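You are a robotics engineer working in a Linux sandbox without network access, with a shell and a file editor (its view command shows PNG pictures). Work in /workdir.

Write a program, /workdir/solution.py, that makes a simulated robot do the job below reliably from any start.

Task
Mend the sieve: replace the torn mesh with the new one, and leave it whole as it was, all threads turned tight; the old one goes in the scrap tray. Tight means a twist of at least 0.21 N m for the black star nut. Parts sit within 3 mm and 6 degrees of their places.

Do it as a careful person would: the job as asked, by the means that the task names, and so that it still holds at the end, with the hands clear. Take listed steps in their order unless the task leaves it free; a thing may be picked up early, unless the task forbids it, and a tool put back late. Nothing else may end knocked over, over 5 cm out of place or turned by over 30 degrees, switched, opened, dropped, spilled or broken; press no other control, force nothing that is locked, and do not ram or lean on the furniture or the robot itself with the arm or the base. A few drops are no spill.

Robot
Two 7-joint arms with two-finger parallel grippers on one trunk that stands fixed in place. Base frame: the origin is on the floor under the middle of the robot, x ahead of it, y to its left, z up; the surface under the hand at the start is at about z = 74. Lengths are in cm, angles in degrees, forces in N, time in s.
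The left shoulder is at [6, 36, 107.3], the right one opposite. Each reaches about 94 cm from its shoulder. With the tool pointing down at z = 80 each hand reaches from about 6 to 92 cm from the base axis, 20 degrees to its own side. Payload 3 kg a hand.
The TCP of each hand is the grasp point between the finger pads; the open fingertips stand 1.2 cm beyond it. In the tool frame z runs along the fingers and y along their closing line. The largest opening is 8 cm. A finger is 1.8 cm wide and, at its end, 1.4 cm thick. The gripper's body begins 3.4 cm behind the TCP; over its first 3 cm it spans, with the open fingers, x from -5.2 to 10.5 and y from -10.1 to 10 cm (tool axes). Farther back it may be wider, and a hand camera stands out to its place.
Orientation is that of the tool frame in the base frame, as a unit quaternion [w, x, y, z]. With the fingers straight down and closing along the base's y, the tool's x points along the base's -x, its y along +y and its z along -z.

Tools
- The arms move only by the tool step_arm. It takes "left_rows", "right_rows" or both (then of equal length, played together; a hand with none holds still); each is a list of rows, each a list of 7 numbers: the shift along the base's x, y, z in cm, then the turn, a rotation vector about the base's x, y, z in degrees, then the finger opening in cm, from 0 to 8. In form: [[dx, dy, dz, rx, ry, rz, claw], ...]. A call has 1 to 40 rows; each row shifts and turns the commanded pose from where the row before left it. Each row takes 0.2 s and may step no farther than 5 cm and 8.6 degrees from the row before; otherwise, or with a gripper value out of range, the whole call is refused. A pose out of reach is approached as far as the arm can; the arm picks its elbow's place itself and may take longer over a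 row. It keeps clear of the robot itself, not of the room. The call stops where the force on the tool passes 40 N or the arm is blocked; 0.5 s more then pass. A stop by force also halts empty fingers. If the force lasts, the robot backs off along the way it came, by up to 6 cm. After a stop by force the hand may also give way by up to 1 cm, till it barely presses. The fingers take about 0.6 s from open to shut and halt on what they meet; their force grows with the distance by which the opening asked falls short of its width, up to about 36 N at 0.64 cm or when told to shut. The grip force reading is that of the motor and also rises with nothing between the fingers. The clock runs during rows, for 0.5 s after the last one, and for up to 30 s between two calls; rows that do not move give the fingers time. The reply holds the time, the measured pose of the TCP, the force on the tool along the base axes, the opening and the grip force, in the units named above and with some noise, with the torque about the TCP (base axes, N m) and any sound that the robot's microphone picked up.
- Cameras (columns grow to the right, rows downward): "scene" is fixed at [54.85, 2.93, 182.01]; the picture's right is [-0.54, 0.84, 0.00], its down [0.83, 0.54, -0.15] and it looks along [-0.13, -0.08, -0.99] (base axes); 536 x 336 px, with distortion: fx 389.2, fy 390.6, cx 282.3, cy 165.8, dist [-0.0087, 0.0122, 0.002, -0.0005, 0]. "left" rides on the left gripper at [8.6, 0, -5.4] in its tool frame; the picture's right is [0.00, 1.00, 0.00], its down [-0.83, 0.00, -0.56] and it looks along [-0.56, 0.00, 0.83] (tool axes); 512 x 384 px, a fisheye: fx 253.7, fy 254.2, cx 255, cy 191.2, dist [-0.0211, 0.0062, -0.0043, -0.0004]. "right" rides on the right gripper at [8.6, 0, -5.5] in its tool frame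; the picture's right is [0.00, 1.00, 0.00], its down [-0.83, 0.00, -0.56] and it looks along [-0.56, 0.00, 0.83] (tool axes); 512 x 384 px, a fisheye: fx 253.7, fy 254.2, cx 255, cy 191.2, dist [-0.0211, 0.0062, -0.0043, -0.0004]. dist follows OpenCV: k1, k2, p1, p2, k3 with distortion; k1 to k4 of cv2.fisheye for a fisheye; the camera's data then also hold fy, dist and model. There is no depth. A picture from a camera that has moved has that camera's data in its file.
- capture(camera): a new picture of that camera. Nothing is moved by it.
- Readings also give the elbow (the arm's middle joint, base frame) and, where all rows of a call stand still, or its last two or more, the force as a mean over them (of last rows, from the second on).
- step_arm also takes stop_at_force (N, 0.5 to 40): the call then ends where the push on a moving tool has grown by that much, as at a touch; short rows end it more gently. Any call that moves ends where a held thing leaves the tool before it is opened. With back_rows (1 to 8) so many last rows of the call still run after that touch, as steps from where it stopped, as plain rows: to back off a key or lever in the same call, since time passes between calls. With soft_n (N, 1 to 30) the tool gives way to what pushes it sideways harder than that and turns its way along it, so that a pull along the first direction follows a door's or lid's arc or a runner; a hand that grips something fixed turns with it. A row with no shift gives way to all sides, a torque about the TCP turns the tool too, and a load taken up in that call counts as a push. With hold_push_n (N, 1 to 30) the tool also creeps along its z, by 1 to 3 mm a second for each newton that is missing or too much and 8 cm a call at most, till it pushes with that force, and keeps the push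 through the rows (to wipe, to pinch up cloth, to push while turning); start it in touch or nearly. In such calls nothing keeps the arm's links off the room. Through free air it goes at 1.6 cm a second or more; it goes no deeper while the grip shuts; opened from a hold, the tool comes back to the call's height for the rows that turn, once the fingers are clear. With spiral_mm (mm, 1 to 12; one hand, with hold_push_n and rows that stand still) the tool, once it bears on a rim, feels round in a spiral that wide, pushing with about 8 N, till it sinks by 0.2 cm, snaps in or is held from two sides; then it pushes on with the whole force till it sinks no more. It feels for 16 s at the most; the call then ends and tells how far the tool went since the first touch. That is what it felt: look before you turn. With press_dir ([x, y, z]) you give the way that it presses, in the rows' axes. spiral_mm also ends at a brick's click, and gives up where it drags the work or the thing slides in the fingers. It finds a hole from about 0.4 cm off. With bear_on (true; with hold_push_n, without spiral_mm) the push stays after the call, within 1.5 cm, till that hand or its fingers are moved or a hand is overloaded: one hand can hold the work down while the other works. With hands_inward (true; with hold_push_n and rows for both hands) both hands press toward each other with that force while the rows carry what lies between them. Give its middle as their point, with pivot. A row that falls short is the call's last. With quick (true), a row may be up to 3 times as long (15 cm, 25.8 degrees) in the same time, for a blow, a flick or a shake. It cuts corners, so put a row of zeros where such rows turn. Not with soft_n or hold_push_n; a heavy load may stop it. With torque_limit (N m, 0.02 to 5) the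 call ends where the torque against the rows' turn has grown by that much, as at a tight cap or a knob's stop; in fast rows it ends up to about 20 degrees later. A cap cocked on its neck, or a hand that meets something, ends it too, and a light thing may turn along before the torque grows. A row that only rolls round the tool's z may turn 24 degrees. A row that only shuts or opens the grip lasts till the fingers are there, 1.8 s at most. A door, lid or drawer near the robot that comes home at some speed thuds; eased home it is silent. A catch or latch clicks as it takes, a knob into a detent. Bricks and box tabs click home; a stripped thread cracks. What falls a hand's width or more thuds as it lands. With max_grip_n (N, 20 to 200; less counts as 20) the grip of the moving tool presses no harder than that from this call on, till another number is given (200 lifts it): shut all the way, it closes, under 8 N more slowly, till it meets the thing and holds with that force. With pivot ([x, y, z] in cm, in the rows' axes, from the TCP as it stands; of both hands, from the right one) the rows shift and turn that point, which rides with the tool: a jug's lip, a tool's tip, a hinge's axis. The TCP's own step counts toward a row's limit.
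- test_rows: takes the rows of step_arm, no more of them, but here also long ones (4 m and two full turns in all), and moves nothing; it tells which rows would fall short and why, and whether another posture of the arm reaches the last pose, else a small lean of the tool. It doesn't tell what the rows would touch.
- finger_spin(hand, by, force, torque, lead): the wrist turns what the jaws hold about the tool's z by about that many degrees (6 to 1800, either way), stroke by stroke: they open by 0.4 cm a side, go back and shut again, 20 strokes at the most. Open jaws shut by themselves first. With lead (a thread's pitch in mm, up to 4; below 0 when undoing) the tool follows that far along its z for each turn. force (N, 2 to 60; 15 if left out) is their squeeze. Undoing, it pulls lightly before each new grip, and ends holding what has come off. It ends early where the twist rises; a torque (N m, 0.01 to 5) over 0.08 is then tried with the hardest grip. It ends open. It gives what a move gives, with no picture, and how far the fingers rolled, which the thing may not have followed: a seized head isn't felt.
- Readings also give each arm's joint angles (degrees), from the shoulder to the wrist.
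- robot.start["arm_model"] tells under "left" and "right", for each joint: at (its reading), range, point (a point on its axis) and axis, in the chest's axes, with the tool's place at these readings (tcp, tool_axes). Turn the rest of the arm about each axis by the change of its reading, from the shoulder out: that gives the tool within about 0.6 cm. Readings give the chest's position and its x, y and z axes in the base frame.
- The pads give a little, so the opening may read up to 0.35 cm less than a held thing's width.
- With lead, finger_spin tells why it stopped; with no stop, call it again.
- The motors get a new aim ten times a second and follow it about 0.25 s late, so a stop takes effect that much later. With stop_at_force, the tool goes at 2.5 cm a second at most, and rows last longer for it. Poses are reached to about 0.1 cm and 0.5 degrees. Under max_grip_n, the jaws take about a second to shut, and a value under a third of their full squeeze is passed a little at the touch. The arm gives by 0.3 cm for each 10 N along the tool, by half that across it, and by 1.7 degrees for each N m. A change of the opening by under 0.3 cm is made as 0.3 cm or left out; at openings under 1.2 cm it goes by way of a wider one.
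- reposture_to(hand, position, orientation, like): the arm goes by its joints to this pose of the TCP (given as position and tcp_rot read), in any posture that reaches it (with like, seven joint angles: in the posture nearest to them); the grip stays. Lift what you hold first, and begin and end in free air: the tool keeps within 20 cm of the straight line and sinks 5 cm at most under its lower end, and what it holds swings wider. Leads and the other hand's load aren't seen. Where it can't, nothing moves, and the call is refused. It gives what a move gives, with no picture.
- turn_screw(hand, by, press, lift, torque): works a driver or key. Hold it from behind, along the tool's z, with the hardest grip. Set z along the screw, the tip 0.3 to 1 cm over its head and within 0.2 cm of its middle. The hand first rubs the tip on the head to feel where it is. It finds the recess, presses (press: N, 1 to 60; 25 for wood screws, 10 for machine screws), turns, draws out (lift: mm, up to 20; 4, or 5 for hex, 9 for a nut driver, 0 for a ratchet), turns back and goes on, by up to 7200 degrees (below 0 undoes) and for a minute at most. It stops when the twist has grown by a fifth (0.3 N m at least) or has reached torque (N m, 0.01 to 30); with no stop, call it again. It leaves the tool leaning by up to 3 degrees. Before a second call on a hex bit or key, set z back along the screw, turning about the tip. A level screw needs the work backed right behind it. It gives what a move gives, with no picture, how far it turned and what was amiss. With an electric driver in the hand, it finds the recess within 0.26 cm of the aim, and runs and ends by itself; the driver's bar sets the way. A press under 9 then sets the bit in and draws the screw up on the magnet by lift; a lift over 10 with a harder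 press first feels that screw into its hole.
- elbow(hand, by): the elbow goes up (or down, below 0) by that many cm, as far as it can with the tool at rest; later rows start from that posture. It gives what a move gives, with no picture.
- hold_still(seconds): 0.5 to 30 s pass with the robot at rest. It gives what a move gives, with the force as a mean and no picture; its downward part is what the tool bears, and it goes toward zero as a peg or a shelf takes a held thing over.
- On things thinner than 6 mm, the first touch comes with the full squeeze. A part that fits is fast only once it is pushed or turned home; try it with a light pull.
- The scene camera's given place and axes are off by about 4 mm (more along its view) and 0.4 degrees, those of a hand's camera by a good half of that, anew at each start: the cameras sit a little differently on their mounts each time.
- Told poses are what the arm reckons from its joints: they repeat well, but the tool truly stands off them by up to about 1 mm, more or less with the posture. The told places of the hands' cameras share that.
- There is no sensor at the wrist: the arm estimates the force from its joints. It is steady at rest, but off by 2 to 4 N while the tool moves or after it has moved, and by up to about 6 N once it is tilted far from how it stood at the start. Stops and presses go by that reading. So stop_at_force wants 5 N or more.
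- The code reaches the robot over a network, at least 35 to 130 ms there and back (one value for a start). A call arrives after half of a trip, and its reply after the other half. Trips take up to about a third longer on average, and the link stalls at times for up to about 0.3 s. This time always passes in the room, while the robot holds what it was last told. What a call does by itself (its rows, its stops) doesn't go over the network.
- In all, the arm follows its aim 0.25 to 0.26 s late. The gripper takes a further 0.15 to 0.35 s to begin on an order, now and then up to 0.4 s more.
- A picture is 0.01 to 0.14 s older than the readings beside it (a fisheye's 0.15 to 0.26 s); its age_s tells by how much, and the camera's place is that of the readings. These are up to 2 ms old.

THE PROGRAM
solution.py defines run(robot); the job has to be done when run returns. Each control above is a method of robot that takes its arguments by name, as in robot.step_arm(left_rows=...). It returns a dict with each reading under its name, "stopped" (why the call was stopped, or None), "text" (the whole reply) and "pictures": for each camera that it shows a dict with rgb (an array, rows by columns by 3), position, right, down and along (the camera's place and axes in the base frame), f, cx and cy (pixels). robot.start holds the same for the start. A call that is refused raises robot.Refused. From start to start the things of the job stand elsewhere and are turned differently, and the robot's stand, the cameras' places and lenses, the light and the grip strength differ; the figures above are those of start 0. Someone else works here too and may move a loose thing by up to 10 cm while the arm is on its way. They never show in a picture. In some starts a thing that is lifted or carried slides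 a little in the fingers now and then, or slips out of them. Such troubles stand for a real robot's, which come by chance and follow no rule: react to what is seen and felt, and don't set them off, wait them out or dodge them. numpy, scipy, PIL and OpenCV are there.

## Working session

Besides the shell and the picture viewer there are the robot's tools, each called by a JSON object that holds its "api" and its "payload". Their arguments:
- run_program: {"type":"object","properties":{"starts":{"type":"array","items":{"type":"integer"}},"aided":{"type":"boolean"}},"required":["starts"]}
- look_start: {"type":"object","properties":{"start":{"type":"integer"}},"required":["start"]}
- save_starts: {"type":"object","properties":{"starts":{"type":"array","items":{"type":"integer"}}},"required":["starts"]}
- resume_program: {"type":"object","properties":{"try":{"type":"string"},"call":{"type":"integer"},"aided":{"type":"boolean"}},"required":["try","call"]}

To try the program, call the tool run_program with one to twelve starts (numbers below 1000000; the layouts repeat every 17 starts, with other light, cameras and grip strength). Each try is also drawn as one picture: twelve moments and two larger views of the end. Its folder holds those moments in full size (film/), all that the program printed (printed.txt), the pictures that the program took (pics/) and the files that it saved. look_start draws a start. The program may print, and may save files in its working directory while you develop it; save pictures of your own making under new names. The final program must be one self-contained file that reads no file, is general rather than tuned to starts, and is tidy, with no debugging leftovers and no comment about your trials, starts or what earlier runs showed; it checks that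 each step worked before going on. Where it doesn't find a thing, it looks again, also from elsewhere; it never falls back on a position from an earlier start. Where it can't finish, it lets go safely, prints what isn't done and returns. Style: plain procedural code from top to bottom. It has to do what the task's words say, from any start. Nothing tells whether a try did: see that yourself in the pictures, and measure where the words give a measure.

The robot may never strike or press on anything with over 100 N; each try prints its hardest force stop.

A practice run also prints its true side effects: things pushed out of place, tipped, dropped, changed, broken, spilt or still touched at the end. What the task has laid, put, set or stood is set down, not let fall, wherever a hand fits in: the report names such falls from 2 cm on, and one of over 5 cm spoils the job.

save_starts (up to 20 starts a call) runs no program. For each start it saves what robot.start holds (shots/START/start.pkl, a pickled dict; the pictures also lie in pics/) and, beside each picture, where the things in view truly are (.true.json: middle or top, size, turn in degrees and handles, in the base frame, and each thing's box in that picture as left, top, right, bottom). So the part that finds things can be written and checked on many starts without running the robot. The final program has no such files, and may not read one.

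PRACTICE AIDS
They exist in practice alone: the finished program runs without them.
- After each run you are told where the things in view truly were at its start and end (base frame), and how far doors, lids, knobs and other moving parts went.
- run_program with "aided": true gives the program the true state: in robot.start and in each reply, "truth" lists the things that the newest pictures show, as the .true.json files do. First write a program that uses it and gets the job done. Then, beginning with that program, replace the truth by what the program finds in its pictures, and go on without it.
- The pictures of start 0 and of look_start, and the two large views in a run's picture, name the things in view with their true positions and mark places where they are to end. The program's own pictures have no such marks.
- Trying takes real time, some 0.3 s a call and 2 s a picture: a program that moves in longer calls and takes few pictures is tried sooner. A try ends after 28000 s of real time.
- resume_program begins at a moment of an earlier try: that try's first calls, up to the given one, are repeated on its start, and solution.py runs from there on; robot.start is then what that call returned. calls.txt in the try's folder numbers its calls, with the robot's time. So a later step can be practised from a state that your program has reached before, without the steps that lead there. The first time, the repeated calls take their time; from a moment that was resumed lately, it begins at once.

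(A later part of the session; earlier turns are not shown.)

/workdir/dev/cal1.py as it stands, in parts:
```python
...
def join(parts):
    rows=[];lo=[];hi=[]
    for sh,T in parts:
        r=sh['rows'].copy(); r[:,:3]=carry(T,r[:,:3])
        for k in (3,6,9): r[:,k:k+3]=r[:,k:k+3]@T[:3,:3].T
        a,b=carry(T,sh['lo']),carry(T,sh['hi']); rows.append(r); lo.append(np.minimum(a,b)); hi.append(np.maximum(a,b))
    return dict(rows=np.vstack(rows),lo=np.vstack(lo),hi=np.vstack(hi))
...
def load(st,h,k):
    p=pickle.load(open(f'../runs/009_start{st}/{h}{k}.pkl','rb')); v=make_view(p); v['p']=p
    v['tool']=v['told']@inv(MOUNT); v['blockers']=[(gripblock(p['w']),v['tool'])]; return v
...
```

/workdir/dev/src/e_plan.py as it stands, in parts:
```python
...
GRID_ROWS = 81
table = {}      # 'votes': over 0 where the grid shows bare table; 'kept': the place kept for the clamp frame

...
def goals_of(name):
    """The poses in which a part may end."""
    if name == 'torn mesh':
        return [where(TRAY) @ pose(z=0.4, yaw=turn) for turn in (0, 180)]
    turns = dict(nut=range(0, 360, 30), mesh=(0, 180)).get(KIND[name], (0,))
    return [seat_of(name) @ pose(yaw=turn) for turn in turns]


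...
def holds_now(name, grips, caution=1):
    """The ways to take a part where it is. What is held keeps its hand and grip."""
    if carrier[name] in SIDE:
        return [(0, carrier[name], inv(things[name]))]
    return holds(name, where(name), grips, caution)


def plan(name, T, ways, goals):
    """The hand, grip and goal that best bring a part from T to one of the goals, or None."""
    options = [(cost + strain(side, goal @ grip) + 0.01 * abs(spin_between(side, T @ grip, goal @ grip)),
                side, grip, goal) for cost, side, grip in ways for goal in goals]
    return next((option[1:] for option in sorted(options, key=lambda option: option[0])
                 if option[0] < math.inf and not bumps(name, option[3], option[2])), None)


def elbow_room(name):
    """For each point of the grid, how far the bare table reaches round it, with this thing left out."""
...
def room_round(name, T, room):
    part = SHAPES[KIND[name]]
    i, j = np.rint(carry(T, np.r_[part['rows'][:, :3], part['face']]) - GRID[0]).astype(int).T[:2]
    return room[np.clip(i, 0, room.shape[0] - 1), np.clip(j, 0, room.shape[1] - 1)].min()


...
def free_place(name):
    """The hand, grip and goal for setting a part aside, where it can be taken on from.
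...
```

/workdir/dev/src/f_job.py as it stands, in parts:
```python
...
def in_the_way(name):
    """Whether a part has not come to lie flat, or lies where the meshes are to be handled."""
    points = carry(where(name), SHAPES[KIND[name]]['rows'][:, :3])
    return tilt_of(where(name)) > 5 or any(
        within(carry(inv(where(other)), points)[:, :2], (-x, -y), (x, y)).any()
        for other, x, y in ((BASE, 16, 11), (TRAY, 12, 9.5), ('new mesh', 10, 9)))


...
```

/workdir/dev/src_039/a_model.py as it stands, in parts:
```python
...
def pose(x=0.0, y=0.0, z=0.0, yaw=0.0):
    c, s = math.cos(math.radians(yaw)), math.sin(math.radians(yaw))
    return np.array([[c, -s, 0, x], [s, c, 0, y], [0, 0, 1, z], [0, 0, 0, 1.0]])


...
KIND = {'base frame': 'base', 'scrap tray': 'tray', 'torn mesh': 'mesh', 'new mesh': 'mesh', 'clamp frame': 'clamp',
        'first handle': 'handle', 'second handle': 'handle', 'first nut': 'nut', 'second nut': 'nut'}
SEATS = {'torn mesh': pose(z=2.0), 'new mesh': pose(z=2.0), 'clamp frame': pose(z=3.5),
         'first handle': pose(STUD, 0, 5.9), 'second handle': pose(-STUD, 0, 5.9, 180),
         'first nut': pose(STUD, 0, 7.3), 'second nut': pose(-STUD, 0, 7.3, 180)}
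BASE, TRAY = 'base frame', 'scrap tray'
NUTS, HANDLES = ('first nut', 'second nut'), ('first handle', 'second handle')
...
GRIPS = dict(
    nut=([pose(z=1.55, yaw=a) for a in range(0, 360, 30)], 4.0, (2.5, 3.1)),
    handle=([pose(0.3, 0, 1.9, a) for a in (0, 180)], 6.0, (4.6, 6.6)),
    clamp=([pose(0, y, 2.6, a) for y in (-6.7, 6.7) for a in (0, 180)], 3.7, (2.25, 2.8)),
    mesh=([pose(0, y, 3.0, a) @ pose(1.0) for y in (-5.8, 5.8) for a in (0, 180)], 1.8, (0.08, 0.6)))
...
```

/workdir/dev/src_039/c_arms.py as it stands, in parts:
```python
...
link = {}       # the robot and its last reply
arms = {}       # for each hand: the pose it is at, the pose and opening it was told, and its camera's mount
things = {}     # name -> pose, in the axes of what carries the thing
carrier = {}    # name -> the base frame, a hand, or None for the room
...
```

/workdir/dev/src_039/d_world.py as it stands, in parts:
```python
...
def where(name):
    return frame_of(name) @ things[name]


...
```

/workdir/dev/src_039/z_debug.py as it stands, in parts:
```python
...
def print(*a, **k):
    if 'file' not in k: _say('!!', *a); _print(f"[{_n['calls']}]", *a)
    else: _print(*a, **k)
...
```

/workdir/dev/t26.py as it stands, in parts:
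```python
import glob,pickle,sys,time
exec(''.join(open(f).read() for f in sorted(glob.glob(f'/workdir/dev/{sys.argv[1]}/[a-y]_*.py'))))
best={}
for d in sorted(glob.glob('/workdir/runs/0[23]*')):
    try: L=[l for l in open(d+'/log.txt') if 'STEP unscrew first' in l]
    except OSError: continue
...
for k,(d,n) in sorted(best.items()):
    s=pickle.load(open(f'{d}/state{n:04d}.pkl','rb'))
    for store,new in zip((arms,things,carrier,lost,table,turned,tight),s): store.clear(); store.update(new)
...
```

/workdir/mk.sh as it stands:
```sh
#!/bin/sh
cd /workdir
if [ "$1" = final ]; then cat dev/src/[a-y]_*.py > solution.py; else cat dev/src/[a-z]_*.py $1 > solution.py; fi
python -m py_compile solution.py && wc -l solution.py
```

```bash
cd /workdir; cat > dev/t27.py <<'E'
import glob,pickle,sys,time
exec(''.join(open(f).read() for f in sorted(glob.glob(f'/workdir/dev/{sys.argv[1]}/[a-y]_*.py'))))
best={}; rng=np.random.default_rng(0)
for d in sorted(glob.glob('/workdir/runs/0[23]*')):
    try: L=[l for l in open(d+'/log.txt') if 'STEP unscrew first' in l]
    except OSError: continue
    if L: best[int(d.split('start')[1])%17]=(d,int(L[0][1:L[0].index('|')]))
for k,(d,n) in sorted(best.items()):
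    if k%4!=int(sys.argv[2]): continue
    s=pickle.load(open(f'{d}/state{n:04d}.pkl','rb'))
    for store,new in zip((arms,things,carrier,lost,table,turned,tight),s): store.clear(); store.update(new)
    for a in arms.values(): a.setdefault('missed',[]); a.setdefault('stuck',False)
    link.update(mishaps=0); out=[]; t=time.time()
    table.pop('kept',None); table['kept']=free_place('clamp frame')[2]
    for name in (*NUTS,*HANDLES,'clamp frame'):
        side,grip,goal=free_place(name); things[name],carrier[name]=goal,None
    things['torn mesh'],carrier['torn mesh']=where(TRAY)@pose(z=.4),None
    things['new mesh'],carrier['new mesh']=SEATS['new mesh'],BASE
    for name in ('clamp frame',*HANDLES,*NUTS):
        T0=where(name); room=elbow_room(name); res=''
        for a in range(0,360,45):
            T=pose(9*math.cos(math.radians(a)),9*math.sin(math.radians(a)))@T0@pose(yaw=rng.uniform(-25,25))
            if room_round(name,T,room)<1: res+='.'; continue
            things[name]=T
            if plan(name,T,holds_now(name,GRIPS[KIND[name]][0]),goals_of(name)): res+='o'; continue
            try: free_place(name); res+='p'
            except GiveUp as e: res+='X' if 'gripped' in str(e) else 'R'
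        out.append(f"{name[:1]+name.split()[1][0]} ({T0[0,3]:.0f},{T0[1,3]:.0f}) {res}")
        things[name],carrier[name]=SEATS[name],BASE
    print(k,' | '.join(out),'%.0fs'%(time.time()-t),flush=True)
E
for i in 0 1 2 3; do OMP_NUM_THREADS=1 python dev/t27.py src $i > /tmp/c$i.txt & done; wait; cat /tmp/c?.txt | sort -n; grep -h -A6 "is not where it was" runs/0[23]*/log.txt | grep -i "search\|where it was" | cut -c1-170 | head -60
```

```text
0 cf (41,6) ........ | fh (81,46) pp.....p | sh (79,57) pppo..op | fn (74,31) o...oppo | sn (81,34) ppo.ooop 15s
1 cf (81,9) po....op | fh (43,27) ........ | sh (81,45) ppo....p | fn (40,-10) ..o...o. | sn (80,35) ppo..oop 13s
2 cf (85,19) ppo...op | fh (46,10) ..o..... | sh (46,0) p.o....o | fn (47,-9) .oo..... | sn (48,-15) .ooo.o.. 10s
3 cf (82,23) po.....p | fh (47,9) ........ | sh (53,-1) ...o.... | fn (46,0) opo..... | sn (44,-6) poo..... 19s
4 cf (77,10) o.....oo | fh (54,64) ..p..... | sh (65,64) oopoo... | fn (80,31) pp...o.p | sn (80,40) ppo...op 9s
5 cf (80,13) po.....p | fh (45,-3) ........ | sh (62,67) opppo... | fn (47,-12) .po..... | sn (45,-20) ..o...o. 14s
6 cf (79,22) oo....po | fh (82,44) Xpo..o.p | sh (69,-9) ooo...oo | fn (39,6) pp.o.o.. | sn (37,-1) .oo...o. 15s
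7 cf (86,27) pp.....p | fh (46,-15) ........ | sh (45,-25) ..o...o. | fn (46,1) opo....o | sn (48,-7) .poo.oo. 18s
8 cf (90,37) Xpo...op | fh (47,16) .o....o. | sh (45,-20) ......o. | fn (49,26) p....oop | sn (48,-11) ..oo.oo. 16s
9 cf (84,13) Xp.....X | fh (59,66) opp.o... | sh (83,34) ppo..... | fn (45,-3) po...... | sn (45,4) pp....oo 17s
10 cf (69,14) o......o | fh (79,43) ppo...op | sh (69,-6) oo....oo | fn (68,33) .o..o... | sn (74,33) ooo.o..o 5s
11 cf (78,25) oo....oo | fh (78,48) ppo....p | sh (69,-6) oop...oo | fn (37,2) poo..... | sn (37,-5) .po...o. 15s
12 cf (77,18) o......o | fh (45,-8) ..p..... | sh (76,-3) pp.....p | fn (44,-15) ..o..... | sn (44,-23) ..o...o. 6s
13 cf (88,-24) ppo..... | fh (51,64) .o...... | sh (75,68) pXXpo..p | fn (56,28) o..oo.op | sn (50,22) ooo...o. 13s
14 cf (89,31) p......p | fh (47,10) ........ | sh (46,-2) ..o..... | fn (52,16) o...ooo. | sn (46,-12) .oo...o. 9s
15 cf (84,20) pp.....p | fh (47,7) ........ | sh (47,-16) ......o. | fn (46,-1) .po....o | sn (46,-9) .po...o. 10s
16 cf (76,8) o......o | fh (82,31) Xpo..o.p | sh (68,65) oopoo... | fn (41,-22) .pp...o. | sn (67,-9) o..pp..o 17s
[258|404s] !! Trying again: the clamp frame is not where it was
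[262|408s]   search left clamp frame [0.92, 0.5, 0.54, 0.92, 0.53, 0.52, 0.47, 0.43, 0.53, 0.31] 0.92 (82.89 1.98 74.05 y69.6 t0.1)
[334|499s] !! Trying again: the first nut is not where it was
[338|503s]   search left first nut [0.31, 0.27, 0.2, 0.19, 0.23, 0.09, 0.28, 0.22, 0.25, 0.1] 0.31 (41.98 53.65 77.87 y14.3 t0.9)
[338|503s]   search left first nut [0.1, 0.15, 0.11, 0.11, 0.1, 0.21, 0.1, 0.08, 0.1, 0.09, 0.09, 0.07, 0.06, 0.06, 0.09, 0.07, 0.08, 0.06, 0.09, 0.13, 0.11, 0.06, 0.08, 
[349|523s] !! Trying again: the first nut is not where it was
[353|529s]   search left first nut [0.85, 0.59, 0.42, 0.25, 0.24, 0.17, 0.18, 0.18, 0.08, 0.08] 0.85 (60.19 77.20 74.20 y72.1 t2.4)
[385|610s] !! Trying again: the base frame is not where it was
[389|614s]   search left base frame [0.67, 0.46, 0.52, 0.26] 0.67 (54.18 16.06 74.01 y-73.9 t0.0)
[402|632s] !! Trying again: the base frame is not where it was
[406|636s]   search left base frame [0.69, 0.59, 0.58, 0.25] 0.69 (48.72 16.00 74.00 y-104.8 t0.2)
[94|175s] !! Trying again: the base frame is not where it was
[98|178s]   search left base frame [0.15, 0.15, 0.23, 0.21] 0.21 (73.85 34.86 73.97 y178.3 t0.1)
[119|214s] !! Trying again: the base frame is not where it was
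[123|218s]   search left base frame [0.72, 0.16, 0.43, 0.23] 0.72 (67.62 25.53 73.97 y-174.8 t0.0)
[274|507s] !! Trying again: the base frame is not where it was
[278|510s]   search left base frame [0.24, 0.19, 0.22, 0.2] 0.24 (63.96 45.61 73.89 y-8.9 t0.2)
[297|542s] !! Trying again: the base frame is not where it was
[303|554s]   search left base frame [0.61, 0.43, 0.44, 0.24] 0.61 (85.14 33.18 73.98 y-139.3 t0.1)
[319|579s] !! Trying again: the base frame is not where it was
[325|590s]   search left base frame [0.59, 0.41, 0.43, 0.23] 0.59 (85.17 33.18 73.97 y-139.3 t0.2)
[341|616s] !! Trying again: the base frame is not where it was
[347|627s]   search left base frame [0.61, 0.42, 0.43, 0.25] 0.61 (85.10 33.19 73.99 y-139.4 t0.1)
[363|653s] !! Trying again: the base frame is not where it was
[369|664s]   search left base frame [0.6, 0.42, 0.44, 0.24] 0.6 (85.11 33.18 73.97 y-139.3 t0.0)
[385|690s] !! Trying again: the base frame is not where it was
[391|701s]   search left base frame [0.61, 0.43, 0.42, 0.24] 0.61 (85.13 33.20 73.99 y-139.4 t0.1)
[407|726s] !! Trying again: the base frame is not where it was
[413|737s]   search left base frame [0.62, 0.43, 0.42, 0.25] 0.62 (85.11 33.17 74.00 y-139.4 t0.0)
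[429|763s] !! Trying again: the base frame is not where it was
[435|774s]   search left base frame [0.6, 0.4, 0.43, 0.31] 0.6 (85.08 33.22 74.00 y-139.3 t0.0)
[451|800s] !! Trying again: the base frame is not where it was
[347|533s] !! Trying again: the first handle is not where it was
[351|536s]   search left first handle [0.86, 0.82, 0.63, 0.59, 0.54, 0.52, 0.5, 0.42, 0.5, 0.5] 0.86 (81.85 43.04 73.98 y29.9 t0.3)
[94|169s] !! Trying again: the base frame is not where it was
[98|172s]   search left base frame [0.6, 0.35, 0.17, 0.21] 0.6 (64.50 24.00 73.98 y-174.5 t0.2)
[113|195s] !! Trying again: the base frame is not where it was
[117|199s]   search left base frame [0.62, 0.39, 0.38, 0.26] 0.62 (66.52 26.18 73.99 y-171.9 t0.2)
[132|220s] !! Trying again: the base frame is not where it was
[136|224s]   search left base frame [0.68, 0.42, 0.46, 0.24] 0.68 (68.89 26.49 74.00 y-169.8 t0.1)
[300|534s] !! Trying again: the second nut is not where it was
[406|637s] !! Trying again: the first nut is not where it was
[410|641s]   search left first nut [0.34, 0.76, 0.55, 0.26, 0.25, 0.29, 0.14, 0.22, 0.22, 0.2] 0.76 (54.83 33.00 74.28 y-8.0 t0.5)
[418|657s] !! Trying again: the first nut is not where it was
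[422|661s]   search left first nut [0.79, 0.32, 0.52, 0.25, 0.09, 0.0, 0.14, 0.0, 0.16, 0.0] 0.55 (54.50 32.79 74.31 y43.6 t0.4)
[422|661s]   search left first nut [0.79, 0.7, 0.68, 0.34, 0.64, 0.62, 0.57, 0.57, 0.51, 0.63, 0.58, 0.68, 0.72, 0.44, 0.33, 0.52, 0.34, 0.64, 0.33, 0.32, 0.7, 0.4, 0.3, 
[462|719s] !! Trying again: the first nut is not where it was
[466|724s]   search left first nut [0.45, 0.31, 0.7, 0.24, 0.15, 0.17, 0.23, 0.29, 0.19, 0.19] 0.7 (54.95 32.90 74.12 y166.5 t0.3)
[466|724s]   search left first nut [0.53, 0.43, 0.53, 0.5, 0.61, 0.34, 0.61, 0.47, 0.34, 0.31, 0.67, 0.37, 0.52, 0.41, 0.34, 0.28, 0.29, 0.64, 0.65, 0.63, 0.28, 0.3, 0.23
[482|753s] !! Trying again: the first nut is not where it was
[258|430s] !! Trying again: the new mesh is not where it was
[262|434s]   search left new mesh [0.68, 0.68, 0.5, 0.38, 0.38, 0.58, 0.47, 0.37, 0.59, 0.42] 0.68 (56.16 52.04 74.63 y93.5 t1.4)
[262|434s]   search left new mesh [0.66, 0.58, 0.41, 0.66, 0.35, 0.61, 0.6, 0.47, 0.49, 0.61, 0.41, 0.4, 0.46, 0.32, 0.41, 0.38, 0.36, 0.34, 0.32, 0.21, 0.3, 0.29, 0.4, 0
[635|974s] !! Trying again: the second nut is not where it was
[639|977s]   search left second nut [0.45, 0.58, 0.28, 0.23, 0.23, 0.2, 0.17, 0.0, 0.17, 0.21] 0.58 (40.93 -17.57 74.32 y-47.3 t0.5)
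[639|977s]   search left second nut [0.48, 0.48, 0.37, 0.55, 0.45, 0.43, 0.53, 0.31, 0.53, 0.33, 0.37, 0.31, 0.38, 0.38, 0.37, 0.46, 0.57, 0.5, 0.48, 0.35, 0.34, 0.39, 0.
[27|665s] !! Trying again: the first nut is not where it was
[31|669s]   search left first nut [0.45, 0.44, 0.36, 0.24, 0.23, 0.0, 0.2, 0.0, 0.0, 0.2] 0.45 (49.82 60.32 76.35 y64.3 t1.1)
[31|669s]   search left first nut [0.42, 0.44, 0.45, 0.33, 0.37, 0.34, 0.45, 0.47, 0.47, 0.4, 0.34, 0.38, 0.3, 0.43, 0.4, 0.23, 0.46, 0.49, 0.36, 0.25, 0.39, 0.38, 0.32, 
[51|699s] !! Trying again: the first nut is not where it was
```

```bash
cd /workdir; ./mk.sh final; awk 'length>120' solution.py | wc -l; diff solution.py dev/final_042.py
```

```text
1664 solution.py
0
1178,1179c1178,1179
<         if not tilt:        # it has to be within reach even if it comes to rest a little farther out
<             return all(plan(name, Q, holds(name, Q, grips), goals_of(name)) for Q in (pose(1.0) @ P, P))
---
>         if not tilt:
>             return plan(name, P, holds(name, P, grips), goals_of(name))
```

{"api": "run_program", "payload": {"starts": [1036,1037,1038,1039,1042,1043,1044,1046,1047,1049,1050,1051]}}

```text
start 1036: the program ran to its end; ended at 957 s after 660 calls; force stops 0; side effects: none; picture: runs/044_start1036/film.png
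truly, at the start (base frame, cm): sieve base frame middle [50.4, 4.8, 78.6], turned -114.0 degrees; new mesh middle [53.2, 44.9, 76.4], turned -55.0 degrees; sieve clamp frame middle [50.4, 4.8, 78.9], turned -114.0 degrees; green sieve handle middle [55.2, 15.5, 81.3], turned 66.0 degrees; green sieve handle middle [45.6, -5.9, 81.3], turned -114.0 degrees; black star nut middle [54.5, 14.0, 82.1], turned -114.0 degrees; black star nut middle [46.3, -4.4, 82.1], turned -114.0 degrees; torn mesh middle [50.4, 4.8, 77.5], turned -114.0 degrees; scrap tray top [57.6, -27.0, 74.4], turned -111.0 degrees; scrap tray middle [57.6, -27.0, 75.7], turned -111.0 degrees; mesh board middle [56.9, 43.4, 75.1], turned -95.0 degrees
truly, at the end (base frame, cm): sieve base frame middle [50.5, 4.6, 78.6], turned -123.0 degrees; new mesh middle [50.5, 4.5, 77.5], turned -123.0 degrees; sieve clamp frame middle [50.5, 4.6, 78.9], turned -124.0 degrees; green sieve handle middle [57.0, 14.4, 81.3], turned 55.0 degrees; green sieve handle middle [44.0, -5.2, 81.3], turned -123.0 degrees; black star nut middle [56.1, 13.0, 82.1], turned 92.0 degrees; black star nut middle [45.0, -3.8, 82.1], turned 119.0 degrees; torn mesh middle [57.6, -27.0, 75.9], turned -112.0 degrees; scrap tray top [57.6, -27.0, 74.4], turned -111.0 degrees
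The sieve is mended.

start 1037: the program ran to its end; ended at 937 s after 655 calls; force stops 0; side effects: none; picture: runs/044_start1037/film.png
truly, at the start (base frame, cm): sieve base frame middle [64.5, 6.7, 78.6], turned -91.0 degrees; new mesh middle [51.5, 35.4, 76.4], turned -163.0 degrees; sieve clamp frame middle [64.5, 6.7, 78.9], turned -91.0 degrees; green sieve handle middle [64.8, 18.4, 81.3], turned 89.0 degrees; green sieve handle middle [64.3, -5.0, 81.3], turned -91.0 degrees; black star nut middle [64.8, 16.8, 82.1], turned -91.0 degrees; black star nut middle [64.3, -3.4, 82.1], turned -91.0 degrees; torn mesh middle [64.5, 6.7, 77.5], turned -91.0 degrees; scrap tray top [48.0, -24.1, 74.4], turned -89.0 degrees; scrap tray middle [48.0, -24.1, 75.7], turned -89.0 degrees; mesh board middle [54.9, 46.5, 75.1], turned -74.0 degrees
truly, at the end (base frame, cm): sieve base frame middle [64.2, 6.9, 78.6], turned -104.0 degrees; new mesh middle [64.1, 6.8, 77.5], turned 76.0 degrees; sieve clamp frame middle [64.1, 6.9, 78.9], turned -104.0 degrees; green sieve handle middle [67.0, 18.2, 81.3], turned 75.0 degrees; green sieve handle middle [61.1, -4.5, 81.3], turned -106.0 degrees; black star nut middle [66.6, 16.6, 82.1], turned 151.0 degrees; black star nut middle [61.7, -2.9, 82.1], turned -154.0 degrees; torn mesh middle [47.9, -21.6, 75.9], turned -89.0 degrees; scrap tray top [48.0, -24.1, 74.4], turned -89.0 degrees
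The sieve is mended.

start 1038: the program ran to its end; ended at 786 s after 265 calls; force stops 0; side effects: none; picture: runs/044_start1038/film.png
truly, at the start (base frame, cm): sieve base frame middle [58.6, 12.6, 78.6], turned -112.0 degrees; new mesh middle [64.6, 47.1, 76.4], turned -148.0 degrees; sieve clamp frame middle [58.6, 12.6, 78.9], turned -112.0 degrees; green sieve handle middle [62.9, 23.5, 81.3], turned 68.0 degrees; green sieve handle middle [54.2, 1.7, 81.3], turned -112.0 degrees; black star nut middle [62.3, 22.0, 82.1], turned -112.0 degrees; black star nut middle [54.8, 3.2, 82.1], turned -112.0 degrees; torn mesh middle [58.6, 12.6, 77.5], turned -112.0 degrees; scrap tray top [54.0, -16.6, 74.4], turned -100.0 degrees; scrap tray middle [54.0, -16.6, 75.7], turned -100.0 degrees; mesh board middle [57.7, 46.4, 75.1], turned -103.0 degrees
truly, at the end (base frame, cm): sieve base frame middle [64.6, 18.0, 78.6], turned -102.0 degrees; new mesh middle [64.6, 47.2, 76.4], turned -148.0 degrees; sieve clamp frame middle [64.8, 18.1, 78.9], turned -102.0 degrees; green sieve handle middle [44.4, 26.4, 75.4], turned -21.0 degrees; green sieve handle middle [65.1, 20.6, 77.7], turned -91.0 degrees; black star nut middle [38.9, -11.0, 74.8], turned 170.0 degrees; black star nut middle [79.9, 34.1, 74.8], turned -168.0 degrees; torn mesh middle [64.6, 18.1, 77.5], turned -102.0 degrees; scrap tray top [54.0, -16.6, 74.4], turned -100.0 degrees
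Trying again: the second handle slipped out of the fingers
Stopped, as the second handle cannot be found. Not done: take the second handle off; take the clamp frame off; put the torn mesh in the scrap tray; put the new mesh on; put the clamp frame on; put the first handle on; put the second handle on; put the first nut on; tighten the first nut; put the second nut on; tighten the second nut

start 1039: the program ran to its end; ended at 924 s after 664 calls; force stops 0; side effects: none; picture: runs/044_start1039/film.png
truly, at the start (base frame, cm): sieve base frame middle [62.9, 16.9, 78.6], turned -93.0 degrees; new mesh middle [63.8, 43.0, 76.4], turned -10.0 degrees; sieve clamp frame middle [62.9, 16.9, 78.9], turned -93.0 degrees; green sieve handle middle [63.6, 28.5, 81.3], turned 87.0 degrees; green sieve handle middle [62.3, 5.2, 81.3], turned -93.0 degrees; black star nut middle [63.5, 26.9, 82.1], turned -93.0 degrees; black star nut middle [62.3, 6.8, 82.1], turned -93.0 degrees; torn mesh middle [62.9, 16.9, 77.5], turned -93.0 degrees; scrap tray top [63.1, -18.0, 74.4], turned -121.0 degrees; scrap tray middle [63.1, -18.0, 75.7], turned -121.0 degrees; mesh board middle [62.3, 52.8, 75.1], turned -104.0 degrees
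truly, at the end (base frame, cm): sieve base frame middle [62.5, 16.5, 78.6], turned -100.0 degrees; new mesh middle [62.6, 16.4, 77.5], turned -100.0 degrees; sieve clamp frame middle [62.5, 16.5, 78.9], turned -101.0 degrees; green sieve handle middle [64.7, 28.1, 81.3], turned 80.0 degrees; green sieve handle middle [60.4, 5.0, 81.3], turned -100.0 degrees; black star nut middle [64.4, 26.5, 82.1], turned -174.0 degrees; black star nut middle [60.7, 6.6, 82.1], turned 176.0 degrees; torn mesh middle [63.2, -17.9, 75.9], turned -121.0 degrees; scrap tray top [63.1, -18.0, 74.4], turned -121.0 degrees
The sieve is mended.

start 1042: the program ran to its end; ended at 982 s after 700 calls; force stops 0; side effects: none; picture: runs/044_start1042/film.png
truly, at the start (base frame, cm): sieve base frame middle [55.5, 15.3, 78.6], turned -68.0 degrees; new mesh middle [53.3, 44.3, 76.4], turned -89.0 degrees; sieve clamp frame middle [55.5, 15.3, 78.9], turned -68.0 degrees; green sieve handle middle [51.2, 26.2, 81.3], turned 112.0 degrees; green sieve handle middle [59.8, 4.4, 81.3], turned -68.0 degrees; black star nut middle [51.8, 24.7, 82.1], turned -68.0 degrees; black star nut middle [59.2, 5.9, 82.1], turned -68.0 degrees; torn mesh middle [55.5, 15.3, 77.5], turned -68.0 degrees; scrap tray top [62.5, -16.1, 74.4], turned -114.0 degrees; scrap tray middle [62.5, -16.1, 75.7], turned -114.0 degrees; mesh board middle [61.3, 46.6, 75.1], turned -94.0 degrees
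truly, at the end (base frame, cm): sieve base frame middle [56.1, 15.7, 78.6], turned -78.0 degrees; new mesh middle [56.1, 15.7, 77.5], turned -77.0 degrees; sieve clamp frame middle [56.1, 15.8, 78.9], turned -77.0 degrees; green sieve handle middle [53.5, 27.2, 81.3], turned 102.0 degrees; green sieve handle middle [58.7, 4.3, 81.3], turned -77.0 degrees; black star nut middle [53.9, 25.6, 82.1], turned -177.0 degrees; black star nut middle [58.3, 5.8, 82.1], turned 166.0 degrees; torn mesh middle [62.4, -16.2, 75.9], turned -114.0 degrees; scrap tray top [62.5, -16.1, 74.4], turned -114.0 degrees
The sieve is mended.

start 1043: the program ran to its end; ended at 1079 s after 710 calls; force stops 0; side effects: none; picture: runs/044_start1043/film.png
truly, at the start (base frame, cm): sieve base frame middle [56.4, 16.5, 78.6], turned -61.0 degrees; new mesh middle [54.3, 53.3, 76.4], turned -97.0 degrees; sieve clamp frame middle [56.4, 16.5, 78.9], turned -61.0 degrees; green sieve handle middle [50.9, 26.7, 81.3], turned 119.0 degrees; green sieve handle middle [62.0, 6.2, 81.3], turned -61.0 degrees; black star nut middle [51.6, 25.3, 82.1], turned -61.0 degrees; black star nut middle [61.3, 7.6, 82.1], turned -61.0 degrees; torn mesh middle [56.4, 16.5, 77.5], turned -61.0 degrees; scrap tray top [51.8, -12.0, 74.4], turned -89.0 degrees; scrap tray middle [51.8, -12.0, 75.7], turned -89.0 degrees; mesh board middle [55.4, 51.9, 75.1], turned -93.0 degrees
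truly, at the end (base frame, cm): sieve base frame middle [57.0, 16.6, 78.6], turned -76.0 degrees; new mesh middle [57.1, 16.6, 77.5], turned -76.0 degrees; sieve clamp frame middle [57.0, 16.7, 78.9], turned -76.0 degrees; green sieve handle middle [54.1, 28.0, 81.3], turned 104.0 degrees; green sieve handle middle [59.9, 5.3, 81.3], turned -76.0 degrees; black star nut middle [54.5, 26.4, 82.1], turned -171.0 degrees; black star nut middle [59.5, 6.8, 82.1], turned -134.0 degrees; torn mesh middle [51.7, -11.4, 75.9], turned -89.0 degrees; scrap tray top [51.8, -12.0, 74.4], turned -89.0 degrees
Trying again: the second nut is not where it was
The sieve is mended.

start 1044: the program ran to its end; ended at 1000 s after 713 calls; force stops 0; side effects: none; picture: runs/044_start1044/film.png
truly, at the start (base frame, cm): sieve base frame middle [59.8, 17.8, 78.6], turned -44.0 degrees; new mesh middle [63.7, 51.8, 76.4], turned 94.0 degrees; sieve clamp frame middle [59.8, 17.8, 78.9], turned -44.0 degrees; green sieve handle middle [51.3, 25.9, 81.3], turned 136.0 degrees; green sieve handle middle [68.3, 9.8, 81.3], turned -44.0 degrees; black star nut middle [52.5, 24.8, 82.1], turned -44.0 degrees; black star nut middle [67.1, 10.9, 82.1], turned -44.0 degrees; torn mesh middle [59.8, 17.8, 77.5], turned -44.0 degrees; scrap tray top [63.5, -16.0, 74.4], turned -103.0 degrees; scrap tray middle [63.5, -16.0, 75.7], turned -103.0 degrees; mesh board middle [59.2, 48.4, 75.1], turned -89.0 degrees
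truly, at the end (base frame, cm): sieve base frame middle [59.7, 17.6, 78.6], turned -58.0 degrees; new mesh middle [59.8, 17.6, 77.5], turned 122.0 degrees; sieve clamp frame middle [59.8, 17.6, 78.9], turned -58.0 degrees; green sieve handle middle [53.6, 27.6, 81.3], turned 121.0 degrees; green sieve handle middle [66.0, 7.6, 81.3], turned -59.0 degrees; black star nut middle [54.4, 26.1, 82.1], turned -170.0 degrees; black star nut middle [65.1, 9.0, 82.1], turned -161.0 degrees; torn mesh middle [63.3, -16.4, 75.9], turned -104.0 degrees; scrap tray top [63.5, -16.0, 74.4], turned -103.0 degrees
The sieve is mended.

start 1046: the program ran to its end; ended at 959 s after 661 calls; force stops 0; side effects: none; picture: runs/044_start1046/film.png
truly, at the start (base frame, cm): sieve base frame middle [62.6, 11.6, 78.6], turned -73.0 degrees; new mesh middle [59.7, 47.4, 76.4], turned -62.0 degrees; sieve clamp frame middle [62.6, 11.6, 78.9], turned -73.0 degrees; green sieve handle middle [59.1, 22.8, 81.3], turned 107.0 degrees; green sieve handle middle [66.1, 0.4, 81.3], turned -73.0 degrees; black star nut middle [59.6, 21.2, 82.1], turned -73.0 degrees; black star nut middle [65.6, 1.9, 82.1], turned -73.0 degrees; torn mesh middle [62.6, 11.6, 77.5], turned -73.0 degrees; scrap tray top [53.8, -20.6, 74.4], turned -99.0 degrees; scrap tray middle [53.8, -20.6, 75.7], turned -99.0 degrees; mesh board middle [60.2, 44.8, 75.1], turned -93.0 degrees
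truly, at the end (base frame, cm): sieve base frame middle [62.6, 11.7, 78.6], turned -81.0 degrees; new mesh middle [62.6, 11.7, 77.5], turned -81.0 degrees; sieve clamp frame middle [62.5, 11.8, 78.9], turned -81.0 degrees; green sieve handle middle [60.8, 23.3, 81.3], turned 98.0 degrees; green sieve handle middle [64.2, 0.1, 81.3], turned -83.0 degrees; black star nut middle [61.0, 21.7, 82.1], turned 179.0 degrees; black star nut middle [64.1, 1.8, 82.1], turned -103.0 degrees; torn mesh middle [53.7, -20.8, 75.9], turned -99.0 degrees; scrap tray top [53.8, -20.6, 74.4], turned -99.0 degrees
Trying again: the clamp frame slipped out of the fingers
The sieve is mended.

start 1047: the program ran to its end; ended at 1013 s after 726 calls; force stops 2, the hardest at 40 N; side effects: none; picture: runs/044_start1047/film.png
truly, at the start (base frame, cm): sieve base frame middle [47.6, 14.4, 78.6], turned -85.0 degrees; new mesh middle [54.4, 41.6, 76.4], turned 115.0 degrees; sieve clamp frame middle [47.6, 14.4, 78.9], turned -85.0 degrees; green sieve handle middle [46.6, 26.1, 81.3], turned 95.0 degrees; green sieve handle middle [48.6, 2.8, 81.3], turned -85.0 degrees; black star nut middle [46.8, 24.5, 82.1], turned -85.0 degrees; black star nut middle [48.4, 4.4, 82.1], turned -85.0 degrees; torn mesh middle [47.6, 14.4, 77.5], turned -85.0 degrees; scrap tray top [48.3, -15.6, 74.4], turned -113.0 degrees; scrap tray middle [48.3, -15.6, 75.7], turned -113.0 degrees; mesh board middle [52.4, 50.5, 75.1], turned -83.0 degrees
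truly, at the end (base frame, cm): sieve base frame middle [48.1, 14.3, 78.6], turned -97.0 degrees; new mesh middle [48.1, 14.3, 77.5], turned 83.0 degrees; sieve clamp frame middle [48.1, 14.3, 78.9], turned -97.0 degrees; green sieve handle middle [49.7, 26.0, 81.3], turned 80.0 degrees; green sieve handle middle [46.6, 2.7, 81.3], turned -99.0 degrees; black star nut middle [49.4, 24.3, 82.1], turned 136.0 degrees; black star nut middle [46.9, 4.3, 82.1], turned 147.0 degrees; torn mesh middle [48.1, -15.7, 75.9], turned -113.0 degrees; scrap tray top [48.3, -15.6, 74.4], turned -113.0 degrees
Trying again: stopped in row 12 (left hand): the force on the tool passed its limit at 40 N (the readings are from after the stop); the commanded pose is now the measured one
Trying again: stopped in row 1 (left hand): the force on the tool passed its limit at 40 N (the readings are from after the stop); the commanded pose is now the measured one
The sieve is mended.

start 1049: the program ran to its end; ended at 1004 s after 722 calls; force stops 0; side effects: none; picture: runs/044_start1049/film.png
truly, at the start (base frame, cm): sieve base frame middle [54.9, 13.3, 78.6], turned -75.0 degrees; new mesh middle [55.6, 44.1, 76.4], turned -67.0 degrees; sieve clamp frame middle [54.9, 13.3, 78.9], turned -75.0 degrees; green sieve handle middle [52.0, 24.6, 81.3], turned 105.0 degrees; green sieve handle middle [57.9, 1.9, 81.3], turned -75.0 degrees; black star nut middle [52.4, 23.0, 82.1], turned -75.0 degrees; black star nut middle [57.5, 3.5, 82.1], turned -75.0 degrees; torn mesh middle [54.9, 13.3, 77.5], turned -75.0 degrees; scrap tray top [60.9, -20.0, 74.4], turned -86.0 degrees; scrap tray middle [60.9, -20.0, 75.7], turned -86.0 degrees
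truly, at the end (base frame, cm): sieve base frame middle [55.1, 13.7, 78.6], turned -83.0 degrees; new mesh middle [55.2, 13.7, 77.5], turned -83.0 degrees; sieve clamp frame middle [55.0, 13.8, 78.9], turned -83.0 degrees; green sieve handle middle [53.6, 25.4, 81.3], turned 96.0 degrees; green sieve handle middle [56.5, 2.1, 81.3], turned -84.0 degrees; black star nut middle [53.8, 23.8, 82.1], turned -170.0 degrees; black star nut middle [56.4, 3.7, 82.1], turned 175.0 degrees; torn mesh middle [60.9, -19.7, 75.9], turned -85.0 degrees; scrap tray top [60.9, -20.0, 74.4], turned -86.0 degrees
The sieve is mended.

start 1050: the program ran to its end; ended at 982 s after 664 calls; force stops 0; side effects: none; picture: runs/044_start1050/film.png
truly, at the start (base frame, cm): sieve base frame middle [68.4, 10.5, 78.6], turned -133.0 degrees; new mesh middle [68.6, 38.4, 76.4], turned -3.0 degrees; sieve clamp frame middle [68.4, 10.5, 78.9], turned -133.0 degrees; green sieve handle middle [76.3, 19.1, 81.3], turned 47.0 degrees; green sieve handle middle [60.4, 2.0, 81.3], turned -133.0 degrees; black star nut middle [75.2, 18.0, 82.1], turned -133.0 degrees; black star nut middle [61.5, 3.1, 82.1], turned -133.0 degrees; torn mesh middle [68.4, 10.5, 77.5], turned -133.0 degrees; scrap tray top [62.6, -19.6, 74.4], turned -98.0 degrees; scrap tray middle [62.6, -19.6, 75.7], turned -98.0 degrees; mesh board middle [70.9, 45.6, 75.1], turned -110.0 degrees
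truly, at the end (base frame, cm): sieve base frame middle [68.4, 10.2, 78.6], turned -145.0 degrees; new mesh middle [68.5, 10.1, 77.5], turned 35.0 degrees; sieve clamp frame middle [68.5, 10.3, 78.9], turned -145.0 degrees; green sieve handle middle [78.0, 17.0, 81.3], turned 33.0 degrees; green sieve handle middle [58.9, 3.4, 81.3], turned -146.0 degrees; black star nut middle [76.7, 16.0, 82.1], turned 109.0 degrees; black star nut middle [60.2, 4.4, 82.1], turned 68.0 degrees; torn mesh middle [62.5, -19.3, 75.9], turned -98.0 degrees; scrap tray top [62.6, -19.6, 74.4], turned -98.0 degrees
Trying again: the second nut is not where it was
The sieve is mended.

start 1051: the program ran to its end; ended at 1007 s after 693 calls; force stops 0; side effects: none; picture: runs/044_start1051/film.png
truly, at the start (base frame, cm): sieve base frame middle [70.2, 5.0, 78.6], turned -128.0 degrees; new mesh middle [58.0, 32.8, 76.4], turned -52.0 degrees; sieve clamp frame middle [70.2, 5.0, 78.9], turned -128.0 degrees; green sieve handle middle [77.5, 14.2, 81.3], turned 52.0 degrees; green sieve handle middle [63.0, -4.2, 81.3], turned -128.0 degrees; black star nut middle [76.5, 12.9, 82.1], turned -128.0 degrees; black star nut middle [64.0, -2.9, 82.1], turned -128.0 degrees; torn mesh middle [70.2, 5.0, 77.5], turned -128.0 degrees; scrap tray top [62.7, -23.2, 74.4], turned -89.0 degrees; scrap tray middle [62.7, -23.2, 75.7], turned -89.0 degrees; mesh board middle [59.4, 36.6, 75.1], turned -87.0 degrees
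truly, at the end (base frame, cm): sieve base frame middle [70.6, 4.8, 78.6], turned -142.0 degrees; new mesh middle [70.6, 4.8, 77.5], turned -142.0 degrees; sieve clamp frame middle [70.5, 4.7, 78.9], turned -142.0 degrees; green sieve handle middle [79.9, 11.9, 81.3], turned 37.0 degrees; green sieve handle middle [61.3, -2.4, 81.3], turned -143.0 degrees; black star nut middle [78.5, 11.0, 82.1], turned 107.0 degrees; black star nut middle [62.6, -1.5, 82.1], turned 77.0 degrees; torn mesh middle [62.6, -23.5, 75.9], turned -88.0 degrees; scrap tray top [62.7, -23.2, 74.4], turned -89.0 degrees
Trying again: the first nut is not where it was
The sieve is mended.
```

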